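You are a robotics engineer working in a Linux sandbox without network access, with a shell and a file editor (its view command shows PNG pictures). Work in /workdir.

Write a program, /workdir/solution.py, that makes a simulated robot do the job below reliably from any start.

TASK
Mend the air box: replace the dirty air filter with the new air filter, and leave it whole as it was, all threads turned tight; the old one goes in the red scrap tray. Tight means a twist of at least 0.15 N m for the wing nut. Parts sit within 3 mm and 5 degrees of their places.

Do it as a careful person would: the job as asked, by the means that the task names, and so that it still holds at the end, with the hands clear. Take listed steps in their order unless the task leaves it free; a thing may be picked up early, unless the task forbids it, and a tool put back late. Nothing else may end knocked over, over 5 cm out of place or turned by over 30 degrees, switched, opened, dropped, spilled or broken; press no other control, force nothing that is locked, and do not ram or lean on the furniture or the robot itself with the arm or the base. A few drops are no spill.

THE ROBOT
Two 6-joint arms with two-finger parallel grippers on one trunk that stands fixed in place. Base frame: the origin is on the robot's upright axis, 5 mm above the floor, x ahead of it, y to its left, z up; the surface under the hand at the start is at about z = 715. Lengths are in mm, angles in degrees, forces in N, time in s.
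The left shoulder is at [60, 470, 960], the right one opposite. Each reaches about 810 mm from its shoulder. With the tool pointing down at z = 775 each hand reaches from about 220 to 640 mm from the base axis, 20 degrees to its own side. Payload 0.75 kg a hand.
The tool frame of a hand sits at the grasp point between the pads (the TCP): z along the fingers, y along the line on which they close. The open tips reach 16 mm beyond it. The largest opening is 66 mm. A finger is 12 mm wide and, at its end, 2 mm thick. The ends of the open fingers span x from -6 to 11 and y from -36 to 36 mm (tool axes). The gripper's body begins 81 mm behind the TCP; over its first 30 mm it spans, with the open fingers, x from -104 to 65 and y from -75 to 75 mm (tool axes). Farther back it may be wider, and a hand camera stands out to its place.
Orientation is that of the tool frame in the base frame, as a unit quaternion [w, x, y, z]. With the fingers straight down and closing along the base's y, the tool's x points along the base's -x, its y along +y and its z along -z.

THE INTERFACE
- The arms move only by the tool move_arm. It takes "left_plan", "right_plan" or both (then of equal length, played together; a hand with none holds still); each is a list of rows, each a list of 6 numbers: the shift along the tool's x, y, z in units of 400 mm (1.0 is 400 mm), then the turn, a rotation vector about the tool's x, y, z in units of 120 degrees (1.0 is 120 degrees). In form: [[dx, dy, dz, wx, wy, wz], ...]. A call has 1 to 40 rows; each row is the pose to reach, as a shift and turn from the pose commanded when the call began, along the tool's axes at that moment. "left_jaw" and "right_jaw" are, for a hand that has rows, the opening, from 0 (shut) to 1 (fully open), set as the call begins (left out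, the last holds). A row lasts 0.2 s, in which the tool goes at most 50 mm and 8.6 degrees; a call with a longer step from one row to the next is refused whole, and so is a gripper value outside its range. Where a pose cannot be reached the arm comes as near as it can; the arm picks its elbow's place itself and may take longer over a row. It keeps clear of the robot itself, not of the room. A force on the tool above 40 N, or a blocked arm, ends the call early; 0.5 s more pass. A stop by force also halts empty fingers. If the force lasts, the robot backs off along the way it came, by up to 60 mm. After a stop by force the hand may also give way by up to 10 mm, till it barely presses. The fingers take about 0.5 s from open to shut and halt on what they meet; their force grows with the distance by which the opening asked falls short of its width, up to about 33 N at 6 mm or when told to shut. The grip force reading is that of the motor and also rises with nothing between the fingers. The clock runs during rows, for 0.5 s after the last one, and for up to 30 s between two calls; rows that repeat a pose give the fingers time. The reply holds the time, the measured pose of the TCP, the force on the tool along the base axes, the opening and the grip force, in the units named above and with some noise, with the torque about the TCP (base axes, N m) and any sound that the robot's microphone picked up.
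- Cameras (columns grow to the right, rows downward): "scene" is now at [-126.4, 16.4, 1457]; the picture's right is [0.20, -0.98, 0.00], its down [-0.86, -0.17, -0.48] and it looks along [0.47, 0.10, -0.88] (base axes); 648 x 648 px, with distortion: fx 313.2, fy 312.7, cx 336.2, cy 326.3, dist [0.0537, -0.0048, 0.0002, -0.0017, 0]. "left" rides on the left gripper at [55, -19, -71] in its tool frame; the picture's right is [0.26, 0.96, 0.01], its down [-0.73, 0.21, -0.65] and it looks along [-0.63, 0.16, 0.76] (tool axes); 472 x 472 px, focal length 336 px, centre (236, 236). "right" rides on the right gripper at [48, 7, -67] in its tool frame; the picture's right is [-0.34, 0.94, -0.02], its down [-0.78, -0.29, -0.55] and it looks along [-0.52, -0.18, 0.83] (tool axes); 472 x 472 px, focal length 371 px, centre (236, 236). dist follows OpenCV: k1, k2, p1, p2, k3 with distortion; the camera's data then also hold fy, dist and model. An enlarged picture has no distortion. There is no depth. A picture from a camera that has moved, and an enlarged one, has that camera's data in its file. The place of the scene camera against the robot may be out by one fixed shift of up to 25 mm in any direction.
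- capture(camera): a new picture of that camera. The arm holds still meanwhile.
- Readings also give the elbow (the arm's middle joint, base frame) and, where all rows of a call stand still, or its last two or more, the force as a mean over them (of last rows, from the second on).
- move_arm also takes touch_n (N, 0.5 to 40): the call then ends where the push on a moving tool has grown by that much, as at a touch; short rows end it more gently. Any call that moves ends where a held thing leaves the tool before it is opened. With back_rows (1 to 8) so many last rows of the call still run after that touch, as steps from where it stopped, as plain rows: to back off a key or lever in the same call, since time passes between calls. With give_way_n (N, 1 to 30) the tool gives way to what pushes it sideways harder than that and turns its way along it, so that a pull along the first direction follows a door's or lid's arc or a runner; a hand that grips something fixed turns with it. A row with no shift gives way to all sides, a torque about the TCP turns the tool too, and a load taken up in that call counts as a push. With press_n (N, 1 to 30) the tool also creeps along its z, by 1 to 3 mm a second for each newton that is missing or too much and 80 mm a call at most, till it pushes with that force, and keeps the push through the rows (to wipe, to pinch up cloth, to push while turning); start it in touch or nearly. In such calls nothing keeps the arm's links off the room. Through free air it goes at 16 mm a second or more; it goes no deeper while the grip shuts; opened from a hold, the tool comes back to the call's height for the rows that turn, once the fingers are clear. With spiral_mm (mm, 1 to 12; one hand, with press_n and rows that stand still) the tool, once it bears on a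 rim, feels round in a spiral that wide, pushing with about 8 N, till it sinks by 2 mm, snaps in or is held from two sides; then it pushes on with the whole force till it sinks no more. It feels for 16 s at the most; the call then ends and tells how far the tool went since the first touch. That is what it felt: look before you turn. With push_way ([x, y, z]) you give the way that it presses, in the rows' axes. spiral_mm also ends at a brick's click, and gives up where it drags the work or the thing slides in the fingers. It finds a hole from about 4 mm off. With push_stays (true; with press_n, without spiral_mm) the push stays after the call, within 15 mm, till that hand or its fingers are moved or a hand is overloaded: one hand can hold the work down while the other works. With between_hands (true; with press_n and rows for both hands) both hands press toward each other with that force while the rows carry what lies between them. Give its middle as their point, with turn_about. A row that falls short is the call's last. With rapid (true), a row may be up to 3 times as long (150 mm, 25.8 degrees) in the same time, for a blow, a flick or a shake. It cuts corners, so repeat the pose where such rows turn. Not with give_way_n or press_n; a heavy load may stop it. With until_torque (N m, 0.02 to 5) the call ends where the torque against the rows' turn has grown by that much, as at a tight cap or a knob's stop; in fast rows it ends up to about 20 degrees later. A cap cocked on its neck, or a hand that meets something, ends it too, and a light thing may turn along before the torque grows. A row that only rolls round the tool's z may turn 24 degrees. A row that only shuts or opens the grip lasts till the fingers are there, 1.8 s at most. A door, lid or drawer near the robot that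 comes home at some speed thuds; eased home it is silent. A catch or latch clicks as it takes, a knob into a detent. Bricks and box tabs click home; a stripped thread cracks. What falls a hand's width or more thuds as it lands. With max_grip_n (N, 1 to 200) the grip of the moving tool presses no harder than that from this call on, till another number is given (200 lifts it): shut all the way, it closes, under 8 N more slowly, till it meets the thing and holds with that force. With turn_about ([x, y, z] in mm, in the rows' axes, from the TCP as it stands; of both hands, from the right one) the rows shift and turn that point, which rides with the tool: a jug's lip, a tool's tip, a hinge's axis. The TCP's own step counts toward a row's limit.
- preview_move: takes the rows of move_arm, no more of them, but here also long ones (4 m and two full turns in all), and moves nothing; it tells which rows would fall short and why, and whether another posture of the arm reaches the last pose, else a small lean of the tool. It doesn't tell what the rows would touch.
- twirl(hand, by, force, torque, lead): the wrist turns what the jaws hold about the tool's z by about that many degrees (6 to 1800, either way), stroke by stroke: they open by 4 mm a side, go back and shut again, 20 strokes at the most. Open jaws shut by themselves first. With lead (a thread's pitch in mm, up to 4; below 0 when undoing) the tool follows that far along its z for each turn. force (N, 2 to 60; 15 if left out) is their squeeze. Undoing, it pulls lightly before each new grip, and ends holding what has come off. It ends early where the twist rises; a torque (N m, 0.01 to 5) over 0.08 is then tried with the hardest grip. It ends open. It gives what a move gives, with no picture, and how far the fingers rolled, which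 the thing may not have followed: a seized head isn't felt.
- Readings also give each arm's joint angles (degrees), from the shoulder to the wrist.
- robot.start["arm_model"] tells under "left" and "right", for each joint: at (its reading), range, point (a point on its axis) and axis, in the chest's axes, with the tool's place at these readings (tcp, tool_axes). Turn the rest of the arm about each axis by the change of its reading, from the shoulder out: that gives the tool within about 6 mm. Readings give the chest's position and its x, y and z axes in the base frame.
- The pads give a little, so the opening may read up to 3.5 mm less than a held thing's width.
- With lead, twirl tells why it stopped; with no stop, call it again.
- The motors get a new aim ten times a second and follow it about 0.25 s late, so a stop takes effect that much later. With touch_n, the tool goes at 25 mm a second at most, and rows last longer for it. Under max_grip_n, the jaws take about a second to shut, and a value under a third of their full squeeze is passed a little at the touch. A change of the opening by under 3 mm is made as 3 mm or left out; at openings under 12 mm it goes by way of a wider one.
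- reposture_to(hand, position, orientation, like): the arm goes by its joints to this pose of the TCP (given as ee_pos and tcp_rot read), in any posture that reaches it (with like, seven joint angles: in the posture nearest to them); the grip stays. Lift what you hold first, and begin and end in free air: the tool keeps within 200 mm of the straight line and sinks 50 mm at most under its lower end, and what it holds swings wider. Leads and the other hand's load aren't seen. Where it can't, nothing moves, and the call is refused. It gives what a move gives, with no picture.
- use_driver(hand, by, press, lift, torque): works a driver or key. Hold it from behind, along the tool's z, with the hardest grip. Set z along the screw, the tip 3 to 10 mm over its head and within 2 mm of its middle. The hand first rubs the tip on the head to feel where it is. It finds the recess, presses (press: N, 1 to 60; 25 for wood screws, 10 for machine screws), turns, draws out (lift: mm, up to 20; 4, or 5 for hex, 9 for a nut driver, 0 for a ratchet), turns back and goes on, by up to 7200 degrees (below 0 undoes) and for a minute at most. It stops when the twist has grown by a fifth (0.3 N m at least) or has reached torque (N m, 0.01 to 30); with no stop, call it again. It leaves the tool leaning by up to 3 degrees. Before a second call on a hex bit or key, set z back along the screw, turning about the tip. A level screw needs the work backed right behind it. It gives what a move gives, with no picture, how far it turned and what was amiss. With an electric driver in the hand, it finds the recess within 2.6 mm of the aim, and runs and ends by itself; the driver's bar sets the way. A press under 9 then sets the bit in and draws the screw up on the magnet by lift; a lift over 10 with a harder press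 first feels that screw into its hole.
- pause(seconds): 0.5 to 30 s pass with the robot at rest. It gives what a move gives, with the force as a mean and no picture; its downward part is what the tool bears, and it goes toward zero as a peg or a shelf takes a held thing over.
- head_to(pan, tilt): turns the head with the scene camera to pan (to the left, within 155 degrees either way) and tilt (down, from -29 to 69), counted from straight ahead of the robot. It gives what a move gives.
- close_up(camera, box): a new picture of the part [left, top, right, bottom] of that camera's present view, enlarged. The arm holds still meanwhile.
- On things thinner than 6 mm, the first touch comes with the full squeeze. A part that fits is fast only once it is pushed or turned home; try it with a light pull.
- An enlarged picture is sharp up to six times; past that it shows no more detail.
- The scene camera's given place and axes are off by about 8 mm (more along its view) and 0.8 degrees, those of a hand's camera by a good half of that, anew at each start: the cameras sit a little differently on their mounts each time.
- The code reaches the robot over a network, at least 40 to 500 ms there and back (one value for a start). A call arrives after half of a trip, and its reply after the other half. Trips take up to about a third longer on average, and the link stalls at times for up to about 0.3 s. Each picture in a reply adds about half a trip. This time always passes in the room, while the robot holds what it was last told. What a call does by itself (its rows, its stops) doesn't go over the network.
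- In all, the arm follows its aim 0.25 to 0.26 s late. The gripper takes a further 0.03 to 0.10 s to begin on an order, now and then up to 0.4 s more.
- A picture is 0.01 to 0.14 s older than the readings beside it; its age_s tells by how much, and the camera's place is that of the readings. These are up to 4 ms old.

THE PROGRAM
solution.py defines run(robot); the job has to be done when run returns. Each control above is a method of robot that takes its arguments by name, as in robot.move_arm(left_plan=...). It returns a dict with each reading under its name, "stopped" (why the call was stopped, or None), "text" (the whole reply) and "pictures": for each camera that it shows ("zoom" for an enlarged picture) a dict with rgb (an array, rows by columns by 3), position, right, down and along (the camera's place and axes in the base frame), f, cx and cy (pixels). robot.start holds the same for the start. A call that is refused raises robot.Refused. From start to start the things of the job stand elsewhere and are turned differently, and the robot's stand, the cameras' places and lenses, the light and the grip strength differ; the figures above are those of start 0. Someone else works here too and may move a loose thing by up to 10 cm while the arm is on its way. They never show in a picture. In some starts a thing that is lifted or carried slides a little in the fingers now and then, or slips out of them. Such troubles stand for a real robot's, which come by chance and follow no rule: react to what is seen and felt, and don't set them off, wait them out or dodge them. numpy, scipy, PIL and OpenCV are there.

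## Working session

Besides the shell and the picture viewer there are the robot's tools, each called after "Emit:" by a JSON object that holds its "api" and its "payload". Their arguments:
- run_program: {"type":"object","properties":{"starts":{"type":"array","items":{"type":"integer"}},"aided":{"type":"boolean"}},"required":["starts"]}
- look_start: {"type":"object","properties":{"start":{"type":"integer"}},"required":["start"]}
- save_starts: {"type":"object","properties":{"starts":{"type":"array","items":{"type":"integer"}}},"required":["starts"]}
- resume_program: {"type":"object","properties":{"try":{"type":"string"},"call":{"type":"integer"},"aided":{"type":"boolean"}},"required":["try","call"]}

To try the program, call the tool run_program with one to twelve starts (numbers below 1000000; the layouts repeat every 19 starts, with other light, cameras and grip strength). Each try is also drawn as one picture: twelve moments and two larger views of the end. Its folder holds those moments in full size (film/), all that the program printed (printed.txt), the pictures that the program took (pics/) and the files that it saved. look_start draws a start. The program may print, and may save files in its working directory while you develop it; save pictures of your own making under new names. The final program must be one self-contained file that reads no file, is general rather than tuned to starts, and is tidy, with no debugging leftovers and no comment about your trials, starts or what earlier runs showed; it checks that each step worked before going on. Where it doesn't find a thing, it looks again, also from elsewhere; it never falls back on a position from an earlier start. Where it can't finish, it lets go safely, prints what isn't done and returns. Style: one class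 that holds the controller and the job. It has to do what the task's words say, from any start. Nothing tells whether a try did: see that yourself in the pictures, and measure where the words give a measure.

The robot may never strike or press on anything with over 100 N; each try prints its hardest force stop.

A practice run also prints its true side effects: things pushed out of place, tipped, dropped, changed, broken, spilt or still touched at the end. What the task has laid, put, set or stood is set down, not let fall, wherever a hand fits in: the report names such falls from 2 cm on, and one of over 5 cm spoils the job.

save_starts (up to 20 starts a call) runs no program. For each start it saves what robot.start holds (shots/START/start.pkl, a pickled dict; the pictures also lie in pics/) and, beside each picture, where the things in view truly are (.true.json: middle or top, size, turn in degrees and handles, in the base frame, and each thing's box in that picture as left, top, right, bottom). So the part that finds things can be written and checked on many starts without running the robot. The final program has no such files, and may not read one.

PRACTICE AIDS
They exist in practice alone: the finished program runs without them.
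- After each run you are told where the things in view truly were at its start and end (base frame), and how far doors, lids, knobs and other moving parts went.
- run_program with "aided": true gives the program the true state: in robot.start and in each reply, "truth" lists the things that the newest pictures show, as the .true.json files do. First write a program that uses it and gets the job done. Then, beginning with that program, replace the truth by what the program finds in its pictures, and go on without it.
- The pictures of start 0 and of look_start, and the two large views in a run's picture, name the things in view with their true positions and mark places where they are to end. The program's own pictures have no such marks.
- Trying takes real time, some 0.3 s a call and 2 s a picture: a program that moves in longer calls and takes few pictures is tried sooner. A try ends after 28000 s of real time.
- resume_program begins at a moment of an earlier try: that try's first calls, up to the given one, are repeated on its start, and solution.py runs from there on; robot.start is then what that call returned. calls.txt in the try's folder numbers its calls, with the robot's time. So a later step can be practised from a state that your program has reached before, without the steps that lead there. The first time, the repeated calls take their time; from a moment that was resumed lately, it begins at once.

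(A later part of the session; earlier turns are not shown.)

```bash
cd /workdir && python3 -c "
import json
for s in range(19):
    d=json.load(open(f'shots/{s}/pics/000_scene.true.json'))
    print('---',s)
    for t in (d if isinstance(d,list) else d.get('things',d)):
        print({k:v for k,v in t.items() if k!='box'})
" | cut -c1-220
```

```text
--- 0
{'name': 'black air box', 'centre': [345.0, -10.0, 760.0], 'size': [220.0, 120.0, 91.0], 'yaw': -141.0, 'tilt': 0, 'foot_top_z': [715.0, 806.0]}
{'name': 'new air filter', 'centre': [418.0, -227.0, 743.0], 'size': [91.0, 47.0, 56.0], 'yaw': -90.0, 'tilt': 0, 'foot_top_z': [715.0, 771.0]}
{'name': 'grey air box cover', 'centre': [345.0, -10.0, 788.0], 'size': [164.0, 86.0, 66.0], 'yaw': -141.0, 'tilt': 0, 'foot_top_z': [755.0, 821.0]}
{'name': 'wing nut', 'centre': [395.0, 31.0, 803.0], 'size': [31.0, 14.0, 17.0], 'yaw': -141.0, 'tilt': 0, 'foot_top_z': [795.0, 812.0]}
{'name': 'wing nut', 'centre': [295.0, -50.0, 803.0], 'size': [31.0, 14.0, 17.0], 'yaw': -141.0, 'tilt': 0, 'foot_top_z': [795.0, 812.0]}
{'name': 'scrap', 'top': [348.0, 317.0, 719.0], 'size': [154.0, 114.0], 'yaw': -90.0}
{'name': 'red scrap tray', 'centre': [348.0, 317.0, 732.0], 'size': [160.0, 120.0, 35.0], 'yaw': -90.0, 'tilt': 0, 'foot_top_z': [715.0, 750.0]}
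{'name': 'valve spring', 'centre': [544.0, -195.0, 734.0], 'size': [24.0, 24.0, 38.0], 'yaw': -125.0, 'tilt': 0, 'foot_top_z': [715.0, 753.0]}
{'name': 'small rag', 'centre': [750.0, -111.0, 893.0], 'corners': [[810.0, -141.0, 904.0], [792.0, -62.0, 896.0], [689.0, -80.0, 885.0], [710.0, -154.0, 872.0]], 'top_z': 910.0, 'own_corners': [[689.0, -80.0, 885.0], [7
{'name': 'T-handle scraper', 'centre': [823.0, 211.0, 909.0], 'size': [206.0, 100.0, 12.0], 'yaw': -171.0, 'tilt': 1, 'foot_top_z': [901.0, 917.0]}
--- 1
{'name': 'black air box', 'centre': [361.0, 21.0, 769.0], 'size': [220.0, 120.0, 91.0], 'yaw': -152.0, 'tilt': 0, 'foot_top_z': [723.0, 814.0]}
{'name': 'new air filter', 'centre': [344.0, -201.0, 751.0], 'size': [91.0, 47.0, 56.0], 'yaw': 112.0, 'tilt': 0, 'foot_top_z': [723.0, 779.0]}
{'name': 'grey air box cover', 'centre': [361.0, 21.0, 796.0], 'size': [164.0, 86.0, 66.0], 'yaw': -152.0, 'tilt': 0, 'foot_top_z': [763.0, 829.0]}
{'name': 'wing nut', 'centre': [417.0, 51.0, 812.0], 'size': [31.0, 14.0, 17.0], 'yaw': -152.0, 'tilt': 0, 'foot_top_z': [803.0, 820.0]}
{'name': 'wing nut', 'centre': [305.0, -10.0, 812.0], 'size': [31.0, 14.0, 17.0], 'yaw': -152.0, 'tilt': 0, 'foot_top_z': [803.0, 820.0]}
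{'name': 'scrap', 'top': [340.0, 258.0, 727.0], 'size': [154.0, 114.0], 'yaw': -91.0}
{'name': 'valve spring', 'centre': [579.0, -82.0, 742.0], 'size': [24.0, 24.0, 38.0], 'yaw': -36.0, 'tilt': 0, 'foot_top_z': [723.0, 761.0]}
{'name': 'red scrap tray', 'centre': [340.0, 258.0, 741.0], 'size': [160.0, 120.0, 35.0], 'yaw': -91.0, 'tilt': 0, 'foot_top_z': [723.0, 758.0]}
{'name': 'small rag', 'centre': [722.0, -88.0, 901.0], 'corners': [[781.0, -120.0, 913.0], [765.0, -41.0, 905.0], [662.0, -55.0, 894.0], [680.0, -130.0, 880.0]], 'top_z': 919.0, 'own_corners': [[662.0, -55.0, 894.0], [68
{'name': 'yellow cloth', 'centre': [264.0, -494.0, 741.0], 'corners': [[376.0, -468.0, 733.0], [221.0, -414.0, 749.0], [183.0, -522.0, 729.0], [316.0, -600.0, 738.0]], 'top_z': 782.0, 'own_corners': [[208.0, -431.0, 724.
{'name': 'narrow oily rag', 'centre': [745.0, 11.0, 904.0], 'corners': [[815.0, 15.0, 924.0], [744.0, 84.0, 919.0], [668.0, 3.0, 891.0], [736.0, -66.0, 899.0]], 'top_z': 927.0, 'own_corners': [[668.0, 3.0, 891.0], [736.0
{'name': 'air box leaflet', 'centre': [574.0, 433.0, 856.0], 'size': [420.0, 193.0, 265.0], 'yaw': -92.0, 'tilt': 0, 'foot_top_z': [723.0, 989.0]}
--- 2
{'name': 'black air box', 'centre': [277.0, -25.0, 769.0], 'size': [220.0, 120.0, 91.0], 'yaw': -94.0, 'tilt': 0, 'foot_top_z': [723.0, 815.0]}
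{'name': 'new air filter', 'centre': [411.0, -217.0, 751.0], 'size': [91.0, 47.0, 56.0], 'yaw': 124.0, 'tilt': 0, 'foot_top_z': [723.0, 779.0]}
{'name': 'grey air box cover', 'centre': [277.0, -25.0, 796.0], 'size': [164.0, 86.0, 66.0], 'yaw': -94.0, 'tilt': 0, 'foot_top_z': [763.0, 829.0]}
{'name': 'wing nut', 'centre': [282.0, 38.0, 812.0], 'size': [31.0, 14.0, 17.0], 'yaw': -94.0, 'tilt': 0, 'foot_top_z': [803.0, 820.0]}
{'name': 'wing nut', 'centre': [272.0, -89.0, 812.0], 'size': [31.0, 14.0, 17.0], 'yaw': -94.0, 'tilt': 0, 'foot_top_z': [803.0, 820.0]}
{'name': 'scrap', 'top': [306.0, 224.0, 727.0], 'size': [154.0, 114.0], 'yaw': -91.0}
{'name': 'red scrap tray', 'centre': [306.0, 224.0, 741.0], 'size': [160.0, 120.0, 35.0], 'yaw': -91.0, 'tilt': 0, 'foot_top_z': [723.0, 758.0]}
{'name': 'valve spring', 'centre': [526.0, -80.0, 742.0], 'size': [24.0, 24.0, 38.0], 'yaw': -87.0, 'tilt': 0, 'foot_top_z': [723.0, 761.0]}
{'name': 'small rag', 'centre': [702.0, -87.0, 901.0], 'corners': [[763.0, -117.0, 913.0], [744.0, -38.0, 905.0], [641.0, -57.0, 894.0], [663.0, -131.0, 880.0]], 'top_z': 919.0, 'own_corners': [[641.0, -57.0, 894.0], [66
{'name': 'T-handle scraper', 'centre': [734.0, 245.0, 918.0], 'size': [206.0, 100.0, 12.0], 'yaw': 162.0, 'tilt': 1, 'foot_top_z': [910.0, 926.0]}
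{'name': 'yellow cloth', 'centre': [262.0, -513.0, 741.0], 'corners': [[374.0, -483.0, 733.0], [216.0, -435.0, 749.0], [183.0, -545.0, 729.0], [320.0, -617.0, 738.0]], 'top_z': 782.0, 'own_corners': [[204.0, -453.0, 724.
{'name': 'cream-handled pick', 'centre': [730.0, 219.0, 917.0], 'size': [100.0, 9.0, 9.0], 'yaw': -20.0, 'tilt': 18, 'foot_top_z': [910.0, 923.0]}
{'name': 'air box leaflet', 'centre': [520.0, 443.0, 857.0], 'size': [420.0, 193.0, 265.0], 'yaw': -88.0, 'tilt': 0, 'foot_top_z': [723.0, 990.0]}
{'name': 'narrow oily rag', 'centre': [721.0, 12.0, 905.0], 'corners': [[791.0, 20.0, 925.0], [717.0, 86.0, 919.0], [645.0, 1.0, 891.0], [716.0, -65.0, 899.0]], 'top_z': 927.0, 'own_corners': [[645.0, 1.0, 891.0], [716.0
--- 3
{'name': 'black air box', 'centre': [385.0, 147.0, 760.0], 'size': [220.0, 120.0, 91.0], 'yaw': -157.0, 'tilt': 0, 'foot_top_z': [715.0, 806.0]}
{'name': 'new air filter', 'centre': [422.0, -179.0, 743.0], 'size': [91.0, 47.0, 56.0], 'yaw': -84.0, 'tilt': 0, 'foot_top_z': [715.0, 771.0]}
{'name': 'grey air box cover', 'centre': [385.0, 147.0, 788.0], 'size': [164.0, 86.0, 66.0], 'yaw': -157.0, 'tilt': 0, 'foot_top_z': [755.0, 821.0]}
{'name': 'wing nut', 'centre': [444.0, 172.0, 803.0], 'size': [31.0, 14.0, 17.0], 'yaw': -157.0, 'tilt': 0, 'foot_top_z': [795.0, 812.0]}
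{'name': 'wing nut', 'centre': [326.0, 123.0, 803.0], 'size': [31.0, 14.0, 17.0], 'yaw': -157.0, 'tilt': 0, 'foot_top_z': [795.0, 812.0]}
{'name': 'scrap', 'top': [309.0, 381.0, 719.0], 'size': [154.0, 114.0], 'yaw': -64.0}
{'name': 'valve spring', 'centre': [499.0, -22.0, 734.0], 'size': [24.0, 24.0, 38.0], 'yaw': -113.0, 'tilt': 0, 'foot_top_z': [715.0, 753.0]}
{'name': 'red scrap tray', 'centre': [309.0, 381.0, 732.0], 'size': [160.0, 120.0, 35.0], 'yaw': -64.0, 'tilt': 0, 'foot_top_z': [715.0, 750.0]}
{'name': 'air box leaflet', 'centre': [506.0, 527.0, 848.0], 'size': [420.0, 193.0, 265.0], 'yaw': -86.0, 'tilt': 0, 'foot_top_z': [715.0, 981.0]}
{'name': 'T-handle scraper', 'centre': [738.0, 370.0, 909.0], 'size': [206.0, 100.0, 12.0], 'yaw': 167.0, 'tilt': 1, 'foot_top_z': [901.0, 917.0]}
{'name': 'cream-handled pick', 'centre': [736.0, 343.0, 908.0], 'size': [100.0, 9.0, 9.0], 'yaw': -15.0, 'tilt': 18, 'foot_top_z': [901.0, 914.0]}
{'name': 'small rag', 'centre': [726.0, 40.0, 892.0], 'corners': [[788.0, 14.0, 904.0], [764.0, 91.0, 896.0], [663.0, 66.0, 885.0], [689.0, -6.0, 872.0]], 'top_z': 910.0, 'own_corners': [[663.0, 66.0, 885.0], [689.0, -6.
{'name': 'narrow oily rag', 'centre': [738.0, 140.0, 896.0], 'corners': [[807.0, 152.0, 916.0], [730.0, 213.0, 910.0], [663.0, 125.0, 882.0], [738.0, 63.0, 890.0]], 'top_z': 918.0, 'own_corners': [[663.0, 125.0, 882.0], 
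{'name': 'cylinder head', 'centre': [778.0, 499.0, 954.0], 'size': [178.0, 215.0, 100.0], 'yaw': -100.0, 'tilt': 0, 'foot_top_z': [904.0, 1004.0]}
--- 4
{'name': 'black air box', 'centre': [404.0, 36.0, 766.0], 'size': [220.0, 120.0, 91.0], 'yaw': -160.0, 'tilt': 0, 'foot_top_z': [721.0, 812.0]}
{'name': 'new air filter', 'centre': [416.0, -225.0, 749.0], 'size': [91.0, 47.0, 56.0], 'yaw': 11.0, 'tilt': 0, 'foot_top_z': [721.0, 777.0]}
{'name': 'grey air box cover', 'centre': [404.0, 36.0, 794.0], 'size': [164.0, 86.0, 66.0], 'yaw': -160.0, 'tilt': 0, 'foot_top_z': [761.0, 827.0]}
{'name': 'wing nut', 'centre': [464.0, 57.0, 809.0], 'size': [31.0, 14.0, 17.0], 'yaw': -160.0, 'tilt': 0, 'foot_top_z': [801.0, 818.0]}
{'name': 'wing nut', 'centre': [344.0, 14.0, 809.0], 'size': [31.0, 14.0, 17.0], 'yaw': -160.0, 'tilt': 0, 'foot_top_z': [801.0, 818.0]}
{'name': 'scrap', 'top': [347.0, 324.0, 725.0], 'size': [154.0, 114.0], 'yaw': -66.0}
{'name': 'red scrap tray', 'centre': [347.0, 324.0, 738.0], 'size': [160.0, 120.0, 35.0], 'yaw': -66.0, 'tilt': 0, 'foot_top_z': [721.0, 756.0]}
{'name': 'valve spring', 'centre': [589.0, -47.0, 740.0], 'size': [24.0, 24.0, 38.0], 'yaw': -94.0, 'tilt': 0, 'foot_top_z': [721.0, 759.0]}
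{'name': 'T-handle scraper', 'centre': [794.0, 259.0, 915.0], 'size': [206.0, 100.0, 12.0], 'yaw': 178.0, 'tilt': 1, 'foot_top_z': [907.0, 923.0]}
{'name': 'cream-handled pick', 'centre': [798.0, 232.0, 914.0], 'size': [100.0, 9.0, 9.0], 'yaw': -4.0, 'tilt': 18, 'foot_top_z': [907.0, 920.0]}
{'name': 'air box leaflet', 'centre': [572.0, 497.0, 854.0], 'size': [420.0, 193.0, 265.0], 'yaw': -87.0, 'tilt': 0, 'foot_top_z': [721.0, 987.0]}
{'name': 'small rag', 'centre': [768.0, -44.0, 898.0], 'corners': [[829.0, -73.0, 910.0], [808.0, 5.0, 902.0], [706.0, -16.0, 891.0], [729.0, -89.0, 878.0]], 'top_z': 916.0, 'own_corners': [[706.0, -16.0, 891.0], [729.0,
--- 5
{'name': 'black air box', 'centre': [418.0, -56.0, 760.0], 'size': [220.0, 120.0, 91.0], 'yaw': -145.0, 'tilt': 0, 'foot_top_z': [715.0, 806.0]}
{'name': 'new air filter', 'centre': [367.0, -282.0, 743.0], 'size': [91.0, 47.0, 56.0], 'yaw': 12.0, 'tilt': 0, 'foot_top_z': [715.0, 771.0]}
{'name': 'grey air box cover', 'centre': [418.0, -56.0, 788.0], 'size': [164.0, 86.0, 66.0], 'yaw': -145.0, 'tilt': 0, 'foot_top_z': [755.0, 821.0]}
{'name': 'wing nut', 'centre': [470.0, -19.0, 803.0], 'size': [31.0, 14.0, 17.0], 'yaw': -145.0, 'tilt': 0, 'foot_top_z': [795.0, 812.0]}
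{'name': 'wing nut', 'centre': [365.0, -94.0, 803.0], 'size': [31.0, 14.0, 17.0], 'yaw': -145.0, 'tilt': 0, 'foot_top_z': [795.0, 812.0]}
{'name': 'scrap', 'top': [554.0, 280.0, 719.0], 'size': [154.0, 114.0], 'yaw': -83.0}
{'name': 'valve spring', 'centre': [501.0, -316.0, 734.0], 'size': [24.0, 24.0, 38.0], 'yaw': -160.0, 'tilt': 0, 'foot_top_z': [715.0, 753.0]}
{'name': 'small rag', 'centre': [677.0, -308.0, 892.0], 'corners': [[711.0, -366.0, 904.0], [739.0, -290.0, 896.0], [642.0, -249.0, 885.0], [620.0, -323.0, 871.0]], 'top_z': 910.0, 'own_corners': [[642.0, -249.0, 885.0],
{'name': 'red scrap tray', 'centre': [554.0, 280.0, 732.0], 'size': [160.0, 120.0, 35.0], 'yaw': -83.0, 'tilt': 0, 'foot_top_z': [715.0, 750.0]}
--- 6
{'name': 'black air box', 'centre': [286.0, -2.0, 763.0], 'size': [220.0, 120.0, 91.0], 'yaw': -97.0, 'tilt': 0, 'foot_top_z': [717.0, 808.0]}
{'name': 'new air filter', 'centre': [489.0, -265.0, 745.0], 'size': [91.0, 47.0, 56.0], 'yaw': -78.0, 'tilt': 0, 'foot_top_z': [717.0, 773.0]}
{'name': 'grey air box cover', 'centre': [286.0, -2.0, 790.0], 'size': [164.0, 86.0, 66.0], 'yaw': -97.0, 'tilt': 0, 'foot_top_z': [757.0, 823.0]}
{'name': 'wing nut', 'centre': [294.0, 61.0, 806.0], 'size': [31.0, 14.0, 17.0], 'yaw': -97.0, 'tilt': 0, 'foot_top_z': [797.0, 814.0]}
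{'name': 'wing nut', 'centre': [278.0, -66.0, 806.0], 'size': [31.0, 14.0, 17.0], 'yaw': -97.0, 'tilt': 0, 'foot_top_z': [797.0, 814.0]}
{'name': 'scrap', 'top': [307.0, 310.0, 721.0], 'size': [154.0, 114.0], 'yaw': -92.0}
{'name': 'red scrap tray', 'centre': [307.0, 310.0, 735.0], 'size': [160.0, 120.0, 35.0], 'yaw': -92.0, 'tilt': 0, 'foot_top_z': [717.0, 752.0]}
{'name': 'T-handle scraper', 'centre': [767.0, 265.0, 911.0], 'size': [206.0, 100.0, 12.0], 'yaw': 178.0, 'tilt': 1, 'foot_top_z': [903.0, 920.0]}
{'name': 'air box leaflet', 'centre': [544.0, 434.0, 850.0], 'size': [420.0, 193.0, 265.0], 'yaw': -90.0, 'tilt': 0, 'foot_top_z': [717.0, 984.0]}
--- 7
{'name': 'black air box', 'centre': [461.0, 10.0, 761.0], 'size': [220.0, 120.0, 91.0], 'yaw': -176.0, 'tilt': 0, 'foot_top_z': [716.0, 807.0]}
{'name': 'new air filter', 'centre': [437.0, -312.0, 744.0], 'size': [91.0, 47.0, 56.0], 'yaw': -14.0, 'tilt': 0, 'foot_top_z': [716.0, 772.0]}
{'name': 'grey air box cover', 'centre': [461.0, 10.0, 789.0], 'size': [164.0, 86.0, 66.0], 'yaw': -176.0, 'tilt': 0, 'foot_top_z': [756.0, 822.0]}
{'name': 'wing nut', 'centre': [525.0, 15.0, 804.0], 'size': [31.0, 14.0, 17.0], 'yaw': -176.0, 'tilt': 0, 'foot_top_z': [796.0, 813.0]}
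{'name': 'wing nut', 'centre': [398.0, 6.0, 804.0], 'size': [31.0, 14.0, 17.0], 'yaw': -176.0, 'tilt': 0, 'foot_top_z': [796.0, 813.0]}
{'name': 'scrap', 'top': [671.0, 255.0, 720.0], 'size': [154.0, 114.0], 'yaw': -103.0}
{'name': 'red scrap tray', 'centre': [671.0, 255.0, 733.0], 'size': [160.0, 120.0, 35.0], 'yaw': -103.0, 'tilt': 0, 'foot_top_z': [716.0, 751.0]}
--- 8
{'name': 'black air box', 'centre': [294.0, 41.0, 763.0], 'size': [220.0, 120.0, 91.0], 'yaw': -90.0, 'tilt': 0, 'foot_top_z': [717.0, 808.0]}
{'name': 'new air filter', 'centre': [468.0, -157.0, 745.0], 'size': [91.0, 47.0, 56.0], 'yaw': 173.0, 'tilt': 0, 'foot_top_z': [717.0, 773.0]}
{'name': 'grey air box cover', 'centre': [294.0, 41.0, 790.0], 'size': [164.0, 86.0, 66.0], 'yaw': -90.0, 'tilt': 0, 'foot_top_z': [757.0, 823.0]}
{'name': 'wing nut', 'centre': [294.0, 105.0, 806.0], 'size': [31.0, 14.0, 17.0], 'yaw': -90.0, 'tilt': 0, 'foot_top_z': [797.0, 814.0]}
{'name': 'wing nut', 'centre': [294.0, -23.0, 806.0], 'size': [31.0, 14.0, 17.0], 'yaw': -90.0, 'tilt': 0, 'foot_top_z': [797.0, 814.0]}
{'name': 'scrap', 'top': [288.0, 320.0, 721.0], 'size': [154.0, 114.0], 'yaw': -80.0}
{'name': 'air box leaflet', 'centre': [482.0, 445.0, 850.0], 'size': [420.0, 193.0, 265.0], 'yaw': -81.0, 'tilt': 0, 'foot_top_z': [717.0, 983.0]}
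{'name': 'T-handle scraper', 'centre': [739.0, 263.0, 911.0], 'size': [206.0, 100.0, 12.0], 'yaw': 179.0, 'tilt': 1, 'foot_top_z': [903.0, 919.0]}
{'name': 'cylinder head', 'centre': [752.0, 398.0, 957.0], 'size': [178.0, 215.0, 100.0], 'yaw': -88.0, 'tilt': 0, 'foot_top_z': [907.0, 1007.0]}
{'name': 'cream-handled pick', 'centre': [743.0, 237.0, 910.0], 'size': [100.0, 9.0, 9.0], 'yaw': -4.0, 'tilt': 18, 'foot_top_z': [904.0, 917.0]}
{'name': 'red scrap tray', 'centre': [288.0, 320.0, 735.0], 'size': [160.0, 120.0, 35.0], 'yaw': -80.0, 'tilt': 0, 'foot_top_z': [717.0, 752.0]}
{'name': 'valve spring', 'centre': [594.0, -179.0, 736.0], 'size': [24.0, 24.0, 38.0], 'yaw': -98.0, 'tilt': 0, 'foot_top_z': [717.0, 755.0]}
{'name': 'low wooden stool', 'centre': [786.0, 358.0, 812.0], 'size': [282.0, 280.0, 190.0], 'yaw': -88.0, 'tilt': 0, 'foot_top_z': [717.0, 907.0]}
{'name': 'small rag', 'centre': [726.0, -47.0, 895.0], 'corners': [[790.0, -69.0, 907.0], [761.0, 7.0, 898.0], [662.0, -24.0, 888.0], [693.0, -95.0, 874.0]], 'top_z': 913.0, 'own_corners': [[662.0, -24.0, 888.0], [693.0,
{'name': 'narrow oily rag', 'centre': [732.0, 54.0, 898.0], 'corners': [[801.0, 71.0, 918.0], [719.0, 127.0, 913.0], [658.0, 34.0, 884.0], [737.0, -23.0, 893.0]], 'top_z': 921.0, 'own_corners': [[658.0, 34.0, 884.0], [73
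< truncated 12 characters >trol bottle', 'centre': [868.0, 429.0, 1007.0], 'size': [63.0, 63.0, 200.0], 'yaw': -88.0, 'tilt': 0, 'foot_top_z': [907.0, 1107.0]}
--- 9
{'name': 'black air box', 'centre': [382.0, 104.0, 762.0], 'size': [220.0, 120.0, 91.0], 'yaw': -101.0, 'tilt': 0, 'foot_top_z': [716.0, 807.0]}
{'name': 'new air filter', 'centre': [574.0, -206.0, 744.0], 'size': [91.0, 47.0, 56.0], 'yaw': -7.0, 'tilt': 0, 'foot_top_z': [716.0, 772.0]}
{'name': 'grey air box cover', 'centre': [382.0, 104.0, 789.0], 'size': [164.0, 86.0, 66.0], 'yaw': -101.0, 'tilt': 0, 'foot_top_z': [756.0, 822.0]}
{'name': 'wing nut', 'centre': [394.0, 167.0, 805.0], 'size': [31.0, 14.0, 17.0], 'yaw': -101.0, 'tilt': 0, 'foot_top_z': [796.0, 813.0]}
{'name': 'wing nut', 'centre': [370.0, 41.0, 805.0], 'size': [31.0, 14.0, 17.0], 'yaw': -101.0, 'tilt': 0, 'foot_top_z': [796.0, 813.0]}
{'name': 'scrap', 'top': [382.0, 321.0, 720.0], 'size': [154.0, 114.0], 'yaw': -103.0}
{'name': 'red scrap tray', 'centre': [382.0, 321.0, 734.0], 'size': [160.0, 120.0, 35.0], 'yaw': -103.0, 'tilt': 0, 'foot_top_z': [716.0, 751.0]}
{'name': 'air box leaflet', 'centre': [608.0, 507.0, 850.0], 'size': [420.0, 193.0, 265.0], 'yaw': -89.0, 'tilt': 0, 'foot_top_z': [716.0, 983.0]}
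{'name': 'T-handle scraper', 'centre': [830.0, 253.0, 911.0], 'size': [206.0, 100.0, 12.0], 'yaw': 177.0, 'tilt': 1, 'foot_top_z': [903.0, 919.0]}
{'name': 'cream-handled pick', 'centre': [832.0, 227.0, 910.0], 'size': [100.0, 9.0, 9.0], 'yaw': -5.0, 'tilt': 18, 'foot_top_z': [903.0, 916.0]}
{'name': 'cylinder head', 'centre': [847.0, 387.0, 956.0], 'size': [178.0, 215.0, 100.0], 'yaw': -90.0, 'tilt': 0, 'foot_top_z': [906.0, 1006.0]}
--- 10
{'name': 'black air box', 'centre': [442.0, 124.0, 760.0], 'size': [220.0, 120.0, 91.0], 'yaw': -52.0, 'tilt': 0, 'foot_top_z': [714.0, 805.0]}
{'name': 'new air filter', 'centre': [489.0, -132.0, 742.0], 'size': [91.0, 47.0, 56.0], 'yaw': 36.0, 'tilt': 0, 'foot_top_z': [714.0, 770.0]}
{'name': 'grey air box cover', 'centre': [442.0, 124.0, 787.0], 'size': [164.0, 86.0, 66.0], 'yaw': -52.0, 'tilt': 0, 'foot_top_z': [754.0, 820.0]}
{'name': 'wing nut', 'centre': [403.0, 175.0, 802.0], 'size': [31.0, 14.0, 17.0], 'yaw': -52.0, 'tilt': 0, 'foot_top_z': [794.0, 811.0]}
{'name': 'wing nut', 'centre': [482.0, 73.0, 802.0], 'size': [31.0, 14.0, 17.0], 'yaw': -52.0, 'tilt': 0, 'foot_top_z': [794.0, 811.0]}
{'name': 'scrap', 'top': [304.0, 337.0, 718.0], 'size': [154.0, 114.0], 'yaw': -86.0}
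{'name': 'red scrap tray', 'centre': [304.0, 337.0, 731.0], 'size': [160.0, 120.0, 35.0], 'yaw': -86.0, 'tilt': 0, 'foot_top_z': [714.0, 749.0]}
{'name': 'air box leaflet', 'centre': [532.0, 495.0, 847.0], 'size': [420.0, 193.0, 265.0], 'yaw': -85.0, 'tilt': 0, 'foot_top_z': [714.0, 979.0]}
{'name': 'T-handle scraper', 'centre': [765.0, 321.0, 908.0], 'size': [206.0, 100.0, 12.0], 'yaw': -176.0, 'tilt': 1, 'foot_top_z': [900.0, 916.0]}
{'name': 'valve spring', 'centre': [620.0, -76.0, 733.0], 'size': [24.0, 24.0, 38.0], 'yaw': -27.0, 'tilt': 0, 'foot_top_z': [714.0, 752.0]}
{'name': 'cream-handled pick', 'centre': [771.0, 295.0, 907.0], 'size': [100.0, 9.0, 9.0], 'yaw': 1.0, 'tilt': 18, 'foot_top_z': [901.0, 914.0]}
{'name': 'cylinder head', 'centre': [767.0, 456.0, 954.0], 'size': [178.0, 215.0, 100.0], 'yaw': -83.0, 'tilt': 0, 'foot_top_z': [904.0, 1004.0]}
--- 11
{'name': 'black air box', 'centre': [432.0, -178.0, 768.0], 'size': [220.0, 120.0, 91.0], 'yaw': -102.0, 'tilt': 0, 'foot_top_z': [722.0, 813.0]}
{'name': 'new air filter', 'centre': [372.0, -407.0, 750.0], 'size': [91.0, 47.0, 56.0], 'yaw': 97.0, 'tilt': 0, 'foot_top_z': [722.0, 778.0]}
{'name': 'grey air box cover', 'centre': [432.0, -178.0, 795.0], 'size': [164.0, 86.0, 66.0], 'yaw': -102.0, 'tilt': 0, 'foot_top_z': [762.0, 828.0]}
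{'name': 'wing nut', 'centre': [418.0, -241.0, 811.0], 'size': [31.0, 14.0, 17.0], 'yaw': -102.0, 'tilt': 0, 'foot_top_z': [802.0, 819.0]}
{'name': 'scrap', 'top': [442.0, 89.0, 726.0], 'size': [154.0, 114.0], 'yaw': -100.0}
{'name': 'red scrap tray', 'centre': [442.0, 89.0, 740.0], 'size': [160.0, 120.0, 35.0], 'yaw': -100.0, 'tilt': 0, 'foot_top_z': [722.0, 757.0]}
{'name': 'valve spring', 'centre': [541.0, -393.0, 741.0], 'size': [24.0, 24.0, 38.0], 'yaw': -151.0, 'tilt': 0, 'foot_top_z': [722.0, 760.0]}
{'name': 'yellow cloth', 'centre': [259.0, -678.0, 739.0], 'corners': [[374.0, -666.0, 732.0], [225.0, -593.0, 748.0], [175.0, -697.0, 727.0], [299.0, -790.0, 736.0]], 'top_z': 781.0, 'own_corners': [[211.0, -609.0, 723.
{'name': 'small rag', 'centre': [761.0, -327.0, 900.0], 'corners': [[816.0, -367.0, 912.0], [809.0, -286.0, 903.0], [705.0, -288.0, 892.0], [715.0, -364.0, 879.0]], 'top_z': 918.0, 'own_corners': [[705.0, -288.0, 892.0],
{'name': 'air box leaflet', 'centre': [661.0, 209.0, 855.0], 'size': [420.0, 193.0, 265.0], 'yaw': -100.0, 'tilt': 0, 'foot_top_z': [722.0, 988.0]}
--- 12
{'name': 'black air box', 'centre': [472.0, -32.0, 758.0], 'size': [220.0, 120.0, 91.0], 'yaw': -36.0, 'tilt': 0, 'foot_top_z': [713.0, 804.0]}
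{'name': 'new air filter', 'centre': [598.0, -306.0, 741.0], 'size': [91.0, 47.0, 56.0], 'yaw': -180.0, 'tilt': 0, 'foot_top_z': [713.0, 769.0]}
{'name': 'grey air box cover', 'centre': [472.0, -32.0, 786.0], 'size': [164.0, 86.0, 66.0], 'yaw': -36.0, 'tilt': 0, 'foot_top_z': [753.0, 819.0]}
{'name': 'wing nut', 'centre': [420.0, 5.0, 801.0], 'size': [31.0, 14.0, 17.0], 'yaw': -36.0, 'tilt': 0, 'foot_top_z': [793.0, 810.0]}
{'name': 'wing nut', 'centre': [524.0, -70.0, 801.0], 'size': [31.0, 14.0, 17.0], 'yaw': -36.0, 'tilt': 0, 'foot_top_z': [793.0, 810.0]}
{'name': 'scrap', 'top': [364.0, 243.0, 717.0], 'size': [154.0, 114.0], 'yaw': -66.0}
{'name': 'red scrap tray', 'centre': [364.0, 243.0, 730.0], 'size': [160.0, 120.0, 35.0], 'yaw': -66.0, 'tilt': 0, 'foot_top_z': [713.0, 748.0]}
{'name': 'air box leaflet', 'centre': [590.0, 386.0, 846.0], 'size': [420.0, 193.0, 265.0], 'yaw': -82.0, 'tilt': 0, 'foot_top_z': [713.0, 979.0]}
{'name': 'T-handle scraper', 'centre': [835.0, 199.0, 907.0], 'size': [206.0, 100.0, 12.0], 'yaw': -177.0, 'tilt': 1, 'foot_top_z': [899.0, 915.0]}
{'name': 'valve spring', 'centre': [684.0, -133.0, 732.0], 'size': [24.0, 24.0, 38.0], 'yaw': -37.0, 'tilt': 0, 'foot_top_z': [713.0, 751.0]}
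--- 13
{'name': 'black air box', 'centre': [454.0, 52.0, 773.0], 'size': [220.0, 120.0, 91.0], 'yaw': -42.0, 'tilt': 0, 'foot_top_z': [728.0, 819.0]}
{'name': 'new air filter', 'centre': [596.0, -162.0, 756.0], 'size': [91.0, 47.0, 56.0], 'yaw': 98.0, 'tilt': 0, 'foot_top_z': [728.0, 784.0]}
{'name': 'grey air box cover', 'centre': [454.0, 52.0, 801.0], 'size': [164.0, 86.0, 66.0], 'yaw': -42.0, 'tilt': 0, 'foot_top_z': [768.0, 834.0]}
{'name': 'wing nut', 'centre': [406.0, 95.0, 816.0], 'size': [31.0, 14.0, 17.0], 'yaw': -42.0, 'tilt': 0, 'foot_top_z': [808.0, 825.0]}
{'name': 'wing nut', 'centre': [501.0, 10.0, 816.0], 'size': [31.0, 14.0, 17.0], 'yaw': -42.0, 'tilt': 0, 'foot_top_z': [808.0, 825.0]}
{'name': 'scrap', 'top': [332.0, 341.0, 732.0], 'size': [154.0, 114.0], 'yaw': -73.0}
{'name': 'red scrap tray', 'centre': [332.0, 341.0, 745.0], 'size': [160.0, 120.0, 35.0], 'yaw': -73.0, 'tilt': 0, 'foot_top_z': [728.0, 763.0]}
{'name': 'air box leaflet', 'centre': [537.0, 495.0, 861.0], 'size': [420.0, 193.0, 265.0], 'yaw': -76.0, 'tilt': 0, 'foot_top_z': [728.0, 993.0]}
--- 14
{'name': 'black air box', 'centre': [383.0, -7.0, 775.0], 'size': [220.0, 120.0, 91.0], 'yaw': -93.0, 'tilt': 0, 'foot_top_z': [729.0, 820.0]}
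{'name': 'new air filter', 'centre': [486.0, -223.0, 757.0], 'size': [91.0, 47.0, 56.0], 'yaw': 29.0, 'tilt': 0, 'foot_top_z': [729.0, 785.0]}
{'name': 'grey air box cover', 'centre': [383.0, -7.0, 802.0], 'size': [164.0, 86.0, 66.0], 'yaw': -93.0, 'tilt': 0, 'foot_top_z': [769.0, 835.0]}
{'name': 'wing nut', 'centre': [387.0, 57.0, 818.0], 'size': [31.0, 14.0, 17.0], 'yaw': -93.0, 'tilt': 0, 'foot_top_z': [809.0, 826.0]}
{'name': 'wing nut', 'centre': [380.0, -70.0, 818.0], 'size': [31.0, 14.0, 17.0], 'yaw': -93.0, 'tilt': 0, 'foot_top_z': [809.0, 826.0]}
{'name': 'scrap', 'top': [389.0, 236.0, 733.0], 'size': [154.0, 114.0], 'yaw': -64.0}
{'name': 'red scrap tray', 'centre': [389.0, 236.0, 747.0], 'size': [160.0, 120.0, 35.0], 'yaw': -64.0, 'tilt': 0, 'foot_top_z': [729.0, 764.0]}
{'name': 'air box leaflet', 'centre': [598.0, 398.0, 862.0], 'size': [420.0, 193.0, 265.0], 'yaw': -85.0, 'tilt': 0, 'foot_top_z': [729.0, 994.0]}
{'name': 'valve spring', 'centre': [660.0, -128.0, 748.0], 'size': [24.0, 24.0, 38.0], 'yaw': -46.0, 'tilt': 0, 'foot_top_z': [729.0, 767.0]}
--- 15
{'name': 'black air box', 'centre': [461.0, -17.0, 766.0], 'size': [220.0, 120.0, 91.0], 'yaw': -118.0, 'tilt': 0, 'foot_top_z': [721.0, 812.0]}
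{'name': 'new air filter', 'centre': [487.0, -219.0, 749.0], 'size': [91.0, 47.0, 56.0], 'yaw': 39.0, 'tilt': 0, 'foot_top_z': [721.0, 777.0]}
{'name': 'grey air box cover', 'centre': [461.0, -17.0, 794.0], 'size': [164.0, 86.0, 66.0], 'yaw': -118.0, 'tilt': 0, 'foot_top_z': [761.0, 827.0]}
{'name': 'wing nut', 'centre': [491.0, 39.0, 809.0], 'size': [31.0, 14.0, 17.0], 'yaw': -118.0, 'tilt': 0, 'foot_top_z': [801.0, 818.0]}
{'name': 'wing nut', 'centre': [431.0, -74.0, 809.0], 'size': [31.0, 14.0, 17.0], 'yaw': -118.0, 'tilt': 0, 'foot_top_z': [801.0, 818.0]}
{'name': 'scrap', 'top': [332.0, 237.0, 725.0], 'size': [154.0, 114.0], 'yaw': -126.0}
{'name': 'red scrap tray', 'centre': [332.0, 237.0, 738.0], 'size': [160.0, 120.0, 35.0], 'yaw': -126.0, 'tilt': 0, 'foot_top_z': [721.0, 756.0]}
{'name': 'air box leaflet', 'centre': [533.0, 416.0, 854.0], 'size': [420.0, 193.0, 265.0], 'yaw': -81.0, 'tilt': 0, 'foot_top_z': [721.0, 987.0]}
{'name': 'valve spring', 'centre': [676.0, -139.0, 740.0], 'size': [24.0, 24.0, 38.0], 'yaw': -119.0, 'tilt': 0, 'foot_top_z': [721.0, 759.0]}
--- 16
{'name': 'black air box', 'centre': [429.0, 88.0, 764.0], 'size': [220.0, 120.0, 91.0], 'yaw': -79.0, 'tilt': 0, 'foot_top_z': [718.0, 809.0]}
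{'name': 'new air filter', 'centre': [618.0, -152.0, 746.0], 'size': [91.0, 47.0, 56.0], 'yaw': -78.0, 'tilt': 0, 'foot_top_z': [718.0, 774.0]}
{'name': 'grey air box cover', 'centre': [429.0, 88.0, 791.0], 'size': [164.0, 86.0, 66.0], 'yaw': -79.0, 'tilt': 0, 'foot_top_z': [758.0, 824.0]}
{'name': 'wing nut', 'centre': [417.0, 151.0, 807.0], 'size': [31.0, 14.0, 17.0], 'yaw': -79.0, 'tilt': 0, 'foot_top_z': [798.0, 815.0]}
{'name': 'wing nut', 'centre': [440.0, 25.0, 807.0], 'size': [31.0, 14.0, 17.0], 'yaw': -79.0, 'tilt': 0, 'foot_top_z': [798.0, 815.0]}
{'name': 'scrap', 'top': [421.0, 428.0, 722.0], 'size': [154.0, 114.0], 'yaw': -107.0}
{'name': 'red scrap tray', 'centre': [421.0, 428.0, 736.0], 'size': [160.0, 120.0, 35.0], 'yaw': -107.0, 'tilt': 0, 'foot_top_z': [718.0, 753.0]}
{'name': 'air box leaflet', 'centre': [633.0, 490.0, 852.0], 'size': [420.0, 193.0, 265.0], 'yaw': -88.0, 'tilt': 0, 'foot_top_z': [718.0, 985.0]}
{'name': 'T-handle scraper', 'centre': [856.0, 294.0, 913.0], 'size': [206.0, 100.0, 12.0], 'yaw': 179.0, 'tilt': 1, 'foot_top_z': [905.0, 921.0]}
{'name': 'cream-handled pick', 'centre': [860.0, 268.0, 912.0], 'size': [100.0, 9.0, 9.0], 'yaw': -4.0, 'tilt': 18, 'foot_top_z': [905.0, 918.0]}
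{'name': 'cylinder head', 'centre': [870.0, 429.0, 958.0], 'size': [178.0, 215.0, 100.0], 'yaw': -88.0, 'tilt': 0, 'foot_top_z': [908.0, 1008.0]}
--- 17
{'name': 'black air box', 'centre': [415.0, 191.0, 760.0], 'size': [220.0, 120.0, 91.0], 'yaw': -93.0, 'tilt': 0, 'foot_top_z': [715.0, 806.0]}
{'name': 'new air filter', 'centre': [462.0, -64.0, 743.0], 'size': [91.0, 47.0, 56.0], 'yaw': -128.0, 'tilt': 0, 'foot_top_z': [715.0, 771.0]}
{'name': 'grey air box cover', 'centre': [415.0, 191.0, 788.0], 'size': [164.0, 86.0, 66.0], 'yaw': -93.0, 'tilt': 0, 'foot_top_z': [755.0, 821.0]}
{'name': 'wing nut', 'centre': [419.0, 255.0, 803.0], 'size': [31.0, 14.0, 17.0], 'yaw': -93.0, 'tilt': 0, 'foot_top_z': [795.0, 812.0]}
{'name': 'wing nut', 'centre': [412.0, 127.0, 803.0], 'size': [31.0, 14.0, 17.0], 'yaw': -93.0, 'tilt': 0, 'foot_top_z': [795.0, 812.0]}
{'name': 'scrap', 'top': [316.0, 448.0, 719.0], 'size': [154.0, 114.0], 'yaw': -77.0}
{'name': 'yellow cloth', 'centre': [465.0, -365.0, 732.0], 'corners': [[568.0, -312.0, 724.0], [403.0, -299.0, 740.0], [394.0, -413.0, 720.0], [543.0, -455.0, 729.0]], 'top_z': 773.0, 'own_corners': [[396.0, -318.0, 715.
{'name': 'red scrap tray', 'centre': [316.0, 448.0, 732.0], 'size': [160.0, 120.0, 35.0], 'yaw': -77.0, 'tilt': 0, 'foot_top_z': [715.0, 750.0]}
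{'name': 'air box leaflet', 'centre': [530.0, 609.0, 848.0], 'size': [420.0, 193.0, 265.0], 'yaw': -78.0, 'tilt': 0, 'foot_top_z': [715.0, 981.0]}
{'name': 'T-handle scraper', 'centre': [770.0, 467.0, 909.0], 'size': [206.0, 100.0, 12.0], 'yaw': -179.0, 'tilt': 1, 'foot_top_z': [901.0, 917.0]}
{'name': 'blue tray', 'centre': [693.0, -353.0, 729.0], 'size': [230.0, 190.0, 28.0], 'yaw': -78.0, 'tilt': 0, 'foot_top_z': [715.0, 743.0]}
{'name': 'cream-handled pick', 'centre': [775.0, 441.0, 908.0], 'size': [100.0, 9.0, 9.0], 'yaw': -2.0, 'tilt': 18, 'foot_top_z': [901.0, 914.0]}
--- 18
{'name': 'black air box', 'centre': [526.0, 115.0, 762.0], 'size': [220.0, 120.0, 91.0], 'yaw': -42.0, 'tilt': 0, 'foot_top_z': [716.0, 808.0]}
{'name': 'new air filter', 'centre': [401.0, -171.0, 744.0], 'size': [91.0, 47.0, 56.0], 'yaw': 116.0, 'tilt': 0, 'foot_top_z': [716.0, 772.0]}
{'name': 'grey air box cover', 'centre': [526.0, 115.0, 789.0], 'size': [164.0, 86.0, 66.0], 'yaw': -42.0, 'tilt': 0, 'foot_top_z': [756.0, 822.0]}
{'name': 'wing nut', 'centre': [478.0, 158.0, 805.0], 'size': [31.0, 14.0, 17.0], 'yaw': -42.0, 'tilt': 0, 'foot_top_z': [796.0, 813.0]}
{'name': 'scrap', 'top': [367.0, 386.0, 720.0], 'size': [154.0, 114.0], 'yaw': -99.0}
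{'name': 'valve spring', 'centre': [544.0, -77.0, 735.0], 'size': [24.0, 24.0, 38.0], 'yaw': -33.0, 'tilt': 0, 'foot_top_z': [716.0, 754.0]}
{'name': 'red scrap tray', 'centre': [367.0, 386.0, 734.0], 'size': [160.0, 120.0, 35.0], 'yaw': -99.0, 'tilt': 0, 'foot_top_z': [716.0, 751.0]}
{'name': 'yellow cloth', 'centre': [331.0, -425.0, 734.0], 'corners': [[442.0, -393.0, 726.0], [284.0, -348.0, 742.0], [252.0, -458.0, 722.0], [390.0, -528.0, 731.0]], 'top_z': 775.0, 'own_corners': [[272.0, -365.0, 717.
{'name': 'small rag', 'centre': [765.0, 7.0, 894.0], 'corners': [[826.0, -22.0, 906.0], [806.0, 56.0, 898.0], [703.0, 36.0, 887.0], [726.0, -37.0, 873.0]], 'top_z': 912.0, 'own_corners': [[703.0, 36.0, 887.0], [726.0, -3
{'name': 'air box leaflet', 'centre': [579.0, 515.0, 850.0], 'size': [420.0, 193.0, 265.0], 'yaw': -87.0, 'tilt': 0, 'foot_top_z': [716.0, 983.0]}
{'name': 'T-handle scraper', 'centre': [824.0, 294.0, 911.0], 'size': [206.0, 100.0, 12.0], 'yaw': -180.0, 'tilt': 1, 'foot_top_z': [903.0, 919.0]}
```

```bash
cd /workdir && mkdir -p dev && cat > dev/mont.py <<'E'
import sys,cv2,numpy as np
def mont(files,out,cols=3,size=None,labels=True):
    ims=[cv2.imread(f) if isinstance(f,str) else f for f in files]
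    if size is None: size=max(i.shape[1] for i in ims)
    r=[]
    for f,i in zip(files,ims):
        s=size/max(i.shape[:2]); j=cv2.resize(i,None,fx=s,fy=s,interpolation=cv2.INTER_AREA if s<1 else cv2.INTER_CUBIC)
        c=np.zeros((size,size,3),np.uint8); c[:j.shape[0],:j.shape[1]]=j[:size,:size]
        if labels and isinstance(f,str): cv2.putText(c,'/'.join(f.split('/')[-3:])[-40:],(3,14),0,0.45,(0,255,255),1)
        r.append(c)
    while len(r)%cols: r.append(np.zeros_like(r[0]))
    cv2.imwrite(out,np.vstack([np.hstack(r[i:i+cols]) for i in range(0,len(r),cols)]))
if __name__=='__main__':
    mont(sys.argv[4:],sys.argv[1],int(sys.argv[2]),int(sys.argv[3]))
E
python3 dev/mont.py dev/m1.png 3 648 shots/{1,2,3,4,5,6,7,8,9}/pics/000_scene.png; python3 dev/mont.py dev/m2.png 3 648 shots/{10,11,12,13,14,15,16,17,18}/pics/000_scene.png
python3 -c "
import pickle,numpy as np
from scipy.spatial.transform import Rotation as R
np.set_printoptions(precision=2,suppress=True,linewidth=200)
for s in range(19):
    d=pickle.load(open(f'shots/{s}/start.pkl','rb'))
    print(s,d['head pan, tilt'],d['pictures']['scene']['position'],d['pictures']['scene']['f'],d['pictures']['scene']['rgb'].shape, d['chest position'])
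    for h in ('left','right'):
        q=d[h+'_tcp_rot'];M=R.from_quat(q[1:]+q[:1]).as_matrix();p=d['pictures'][h]
        print('   ',h,d[h+'_ee_pos'],M.T@(p['position']-d[h+'_ee_pos']),M.T@p['along'],M.T@p['right'],p['f'],p['rgb'].shape, p.get('dist'))
"
```

```text
0 [11.5, 61.3] [-126.4   16.4 1457. ] 313.2 (648, 648, 3) [0.1, 0.1, 960.0]
    left [335.1, 114.4, 998.9] [ 54.92 -19.57 -69.9 ] [-0.63  0.16  0.76] [0.26 0.96 0.02] 336.0 (472, 472, 3) None
    right [337.8, -105.5, 1047.2] [ 48.83   6.59 -67.29] [-0.52 -0.18  0.83] [-0.34  0.94 -0.01] 370.9 (472, 472, 3) None
1 [-1.9, 59.0] [-120.9   -2.9 1460.4] 295.7 (648, 648, 3) [-0.0, -0.0, 959.9]
    left [322.9, 146.5, 1064.0] [ 50.99 -12.96 -64.03] [-0.6   0.22  0.77] [ 0.23  0.97 -0.1 ] 382.5 (472, 472, 3) None
    right [378.8, -176.6, 984.5] [ 51.05  14.76 -67.91] [-0.59 -0.19  0.78] [-0.21  0.97  0.07] 310.5 (472, 472, 3) None
2 [-6.7, 62.1] [-126.7   -9.3 1455.8] 268.8 (648, 648, 3) [-0.0, -0.1, 960.1]
    left [322.2, 148.4, 1045.2] [ 54.71 -11.75 -65.98] [-0.57  0.12  0.81] [0.25 0.97 0.03] 354.7 (472, 472, 3) None
    right [361.1, -211.1, 1004.9] [ 51.54  13.56 -67.  ] [-0.54 -0.14  0.83] [-0.33  0.94 -0.06] 311.1 (472, 472, 3) None
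3 [14.7, 45.7] [-104.9   26.8 1482.7] 278.1 (648, 648, 3) [0.0, -0.1, 960.1]
    left [348.3, 376.0, 1056.6] [ 47.19 -15.33 -64.99] [-0.61  0.1   0.79] [0.21 0.98 0.04] 362.2 (472, 472, 3) None
    right [353.2, -29.2, 1024.7] [ 54.5    7.76 -66.69] [-0.59 -0.16  0.79] [-0.29  0.96 -0.02] 310.1 (472, 472, 3) None
4 [4.8, 53.8] [-113.     7.9 1468.6] 299.9 (648, 648, 3) [-0.1, 0.1, 960.0]
    left [368.7, 197.5, 1035.3] [ 54.27 -18.36 -66.91] [-0.53  0.17  0.83] [ 0.28  0.96 -0.02] 341.7 (472, 472, 3) None
    right [340.1, -97.6, 984.7] [ 47.26   7.98 -65.65] [-0.58 -0.14  0.8 ] [-0.29  0.96 -0.04] 324.2 (472, 472, 3) None
5 [3.1, 52.0] [-110.2    5.3 1471.6] 340.0 (648, 648, 3) [0.2, 0.0, 960.0]
    left [342.1, 92.1, 1025.0] [ 50.67  -6.53 -67.17] [-0.63  0.2   0.75] [ 0.2   0.98 -0.09] 342.6 (472, 472, 3) None
    right [321.7, -147.7, 1006.0] [ 54.84  13.2  -70.6 ] [-0.58 -0.18  0.79] [-0.31  0.95 -0.01] 359.1 (472, 472, 3) None
6 [1.0, 54.3] [-113.5    1.7 1467.7] 331.1 (648, 648, 3) [-0.0, -0.0, 960.2]
    left [320.2, 151.8, 1044.0] [ 53.44 -19.03 -67.37] [-0.63  0.14  0.76] [ 0.21  0.98 -0.01] 314.0 (472, 472, 3) None
    right [272.1, -100.4, 1062.9] [ 55.08  17.97 -69.69] [-0.53 -0.17  0.83] [-0.2   0.98  0.08] 383.8 (472, 472, 3) None
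7 [-7.0, 59.5] [-122.3  -10.4 1459.6] 305.2 (648, 648, 3) [0.0, 0.0, 960.0]
    left [375.6, 184.4, 967.3] [ 53.64 -13.36 -67.68] [-0.53  0.16  0.84] [0.33 0.94 0.03] 341.7 (472, 472, 3) None
    right [274.7, -92.7, 1066.0] [ 46.77   8.41 -65.23] [-0.58 -0.11  0.8 ] [-0.22  0.97 -0.03] 367.1 (472, 472, 3) None
8 [19.7, 54.5] [-119.3   31.4 1467.3] 264.4 (648, 648, 3) [-0.1, 0.1, 960.1]
    left [440.0, 334.2, 1006.0] [ 50.98 -12.13 -67.14] [-0.54  0.09  0.84] [0.26 0.96 0.07] 334.6 (472, 472, 3) None
    right [340.8, -94.7, 996.7] [ 51.02   9.83 -66.9 ] [-0.63 -0.17  0.76] [-0.2   0.98  0.04] 384.0 (472, 472, 3) None
9 [13.1, 60.7] [-125.9   18.9 1457.8] 324.6 (648, 648, 3) [0.0, -0.2, 960.0]
    left [409.5, 311.9, 1006.9] [ 47.49 -16.02 -68.89] [-0.55  0.14  0.82] [ 0.19  0.98 -0.04] 323.6 (472, 472, 3) None
    right [287.2, -42.5, 1055.6] [ 52.14  17.66 -67.34] [-0.57 -0.09  0.82] [-0.27  0.96 -0.08] 316.7 (472, 472, 3) None
10 [9.6, 43.6] [-100.4   18.  1486.5] 280.6 (648, 648, 3) [0.2, -0.1, 960.0]
    left [358.7, 325.4, 1061.0] [ 47.    -8.88 -64.5 ] [-0.6   0.17  0.78] [ 0.21  0.98 -0.05] 327.4 (472, 472, 3) None
    right [287.2, -39.6, 935.5] [ 54.85  15.71 -70.24] [-0.58 -0.1   0.81] [-0.28  0.96 -0.08] 313.0 (472, 472, 3) None
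11 [-8.8, 46.3] [-103.5  -16.1 1481.6] 284.4 (648, 648, 3) [-0.1, -0.1, 959.9]
    left [288.8, -21.8, 942.8] [ 50.97 -16.45 -67.73] [-0.61  0.17  0.77] [ 0.25  0.97 -0.01] 337.4 (472, 472, 3) None
    right [330.2, -376.3, 968.2] [ 51.86   7.18 -69.43] [-0.59 -0.11  0.8 ] [-0.29  0.95 -0.08] 361.9 (472, 472, 3) None
12 [-0.5, 59.3] [-121.4   -0.7 1460. ] 285.3 (648, 648, 3) [0.2, 0.1, 960.0]
    left [399.0, 124.1, 959.8] [ 54.91 -11.71 -69.17] [-0.58  0.11  0.8 ] [0.26 0.96 0.05] 303.3 (472, 472, 3) None
    right [378.1, -178.3, 971.3] [ 49.73  17.37 -66.45] [-0.57 -0.09  0.82] [-0.22  0.97 -0.05] 304.6 (472, 472, 3) None
13 [8.3, 42.4] [ -98.7   15.7 1488.8] 336.8 (648, 648, 3) [-0.1, 0.0, 960.0]
    left [368.5, 198.0, 1019.7] [ 50.06  -7.57 -65.77] [-0.64  0.1   0.76] [0.29 0.95 0.12] 311.8 (472, 472, 3) None
    right [339.2, -100.2, 1011.6] [ 53.68  12.45 -66.1 ] [-0.63 -0.16  0.76] [-0.27  0.96 -0.02] 367.9 (472, 472, 3) None
14 [1.0, 47.1] [-103.3    1.7 1480.1] 263.0 (648, 648, 3) [0.1, 0.1, 960.0]
    left [325.7, 140.5, 1057.9] [ 49.79 -12.65 -68.51] [-0.58  0.14  0.8 ] [0.24 0.97 0.01] 362.6 (472, 472, 3) None
    right [328.9, -130.7, 1042.1] [ 48.45  12.91 -68.45] [-0.63 -0.16  0.76] [-0.26  0.96 -0.01] 331.0 (472, 472, 3) None
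15 [8.9, 59.1] [-122.1   13.3 1460.2] 345.6 (648, 648, 3) [0.2, 0.1, 960.1]
    left [332.3, 122.6, 994.2] [ 48.59  -7.92 -67.79] [-0.6  0.1  0.8] [0.28 0.96 0.09] 369.7 (472, 472, 3) None
    right [365.6, -203.5, 1018.4] [ 53.95  10.99 -68.14] [-0.61 -0.22  0.76] [-0.32  0.95  0.02] 350.9 (472, 472, 3) None
16 [9.0, 54.6] [-115.    14.5 1467.2] 342.9 (648, 648, 3) [0.1, -0.3, 960.1]
    left [432.6, 300.3, 1014.9] [ 47.1  -18.21 -69.51] [-0.52  0.21  0.83] [ 0.35  0.94 -0.01] 312.3 (472, 472, 3) None
    right [287.0, -43.5, 1043.7] [ 57.56  10.86 -69.58] [-0.56 -0.08  0.83] [-0.25  0.96 -0.08] 331.6 (472, 472, 3) None
17 [21.5, 43.3] [-106.1   39.7 1487.2] 320.7 (648, 648, 3) [-0.1, 0.0, 959.9]
    left [350.2, 393.1, 1044.8] [ 45.07 -12.83 -65.58] [-0.49  0.19  0.85] [0.37 0.93 0.01] 347.3 (472, 472, 3) None
    right [404.0, -579.3, 923.2] [ 45.77  14.64 -68.11] [-0.58 -0.13  0.81] [-0.26  0.97 -0.03] 328.5 (472, 472, 3) None
18 [14.3, 47.2] [-106.6   25.6 1480. ] 257.7 (648, 648, 3) [-0.3, -0.1, 959.8]
    left [347.4, 233.8, 1063.0] [ 48.19 -11.68 -64.81] [-0.63  0.19  0.75] [ 0.22  0.97 -0.06] 350.4 (472, 472, 3) None
    right [344.4, -79.7, 983.7] [ 51.11  18.99 -67.93] [-0.59 -0.21  0.78] [-0.24  0.97  0.07] 377.5 (472, 472, 3) None
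```

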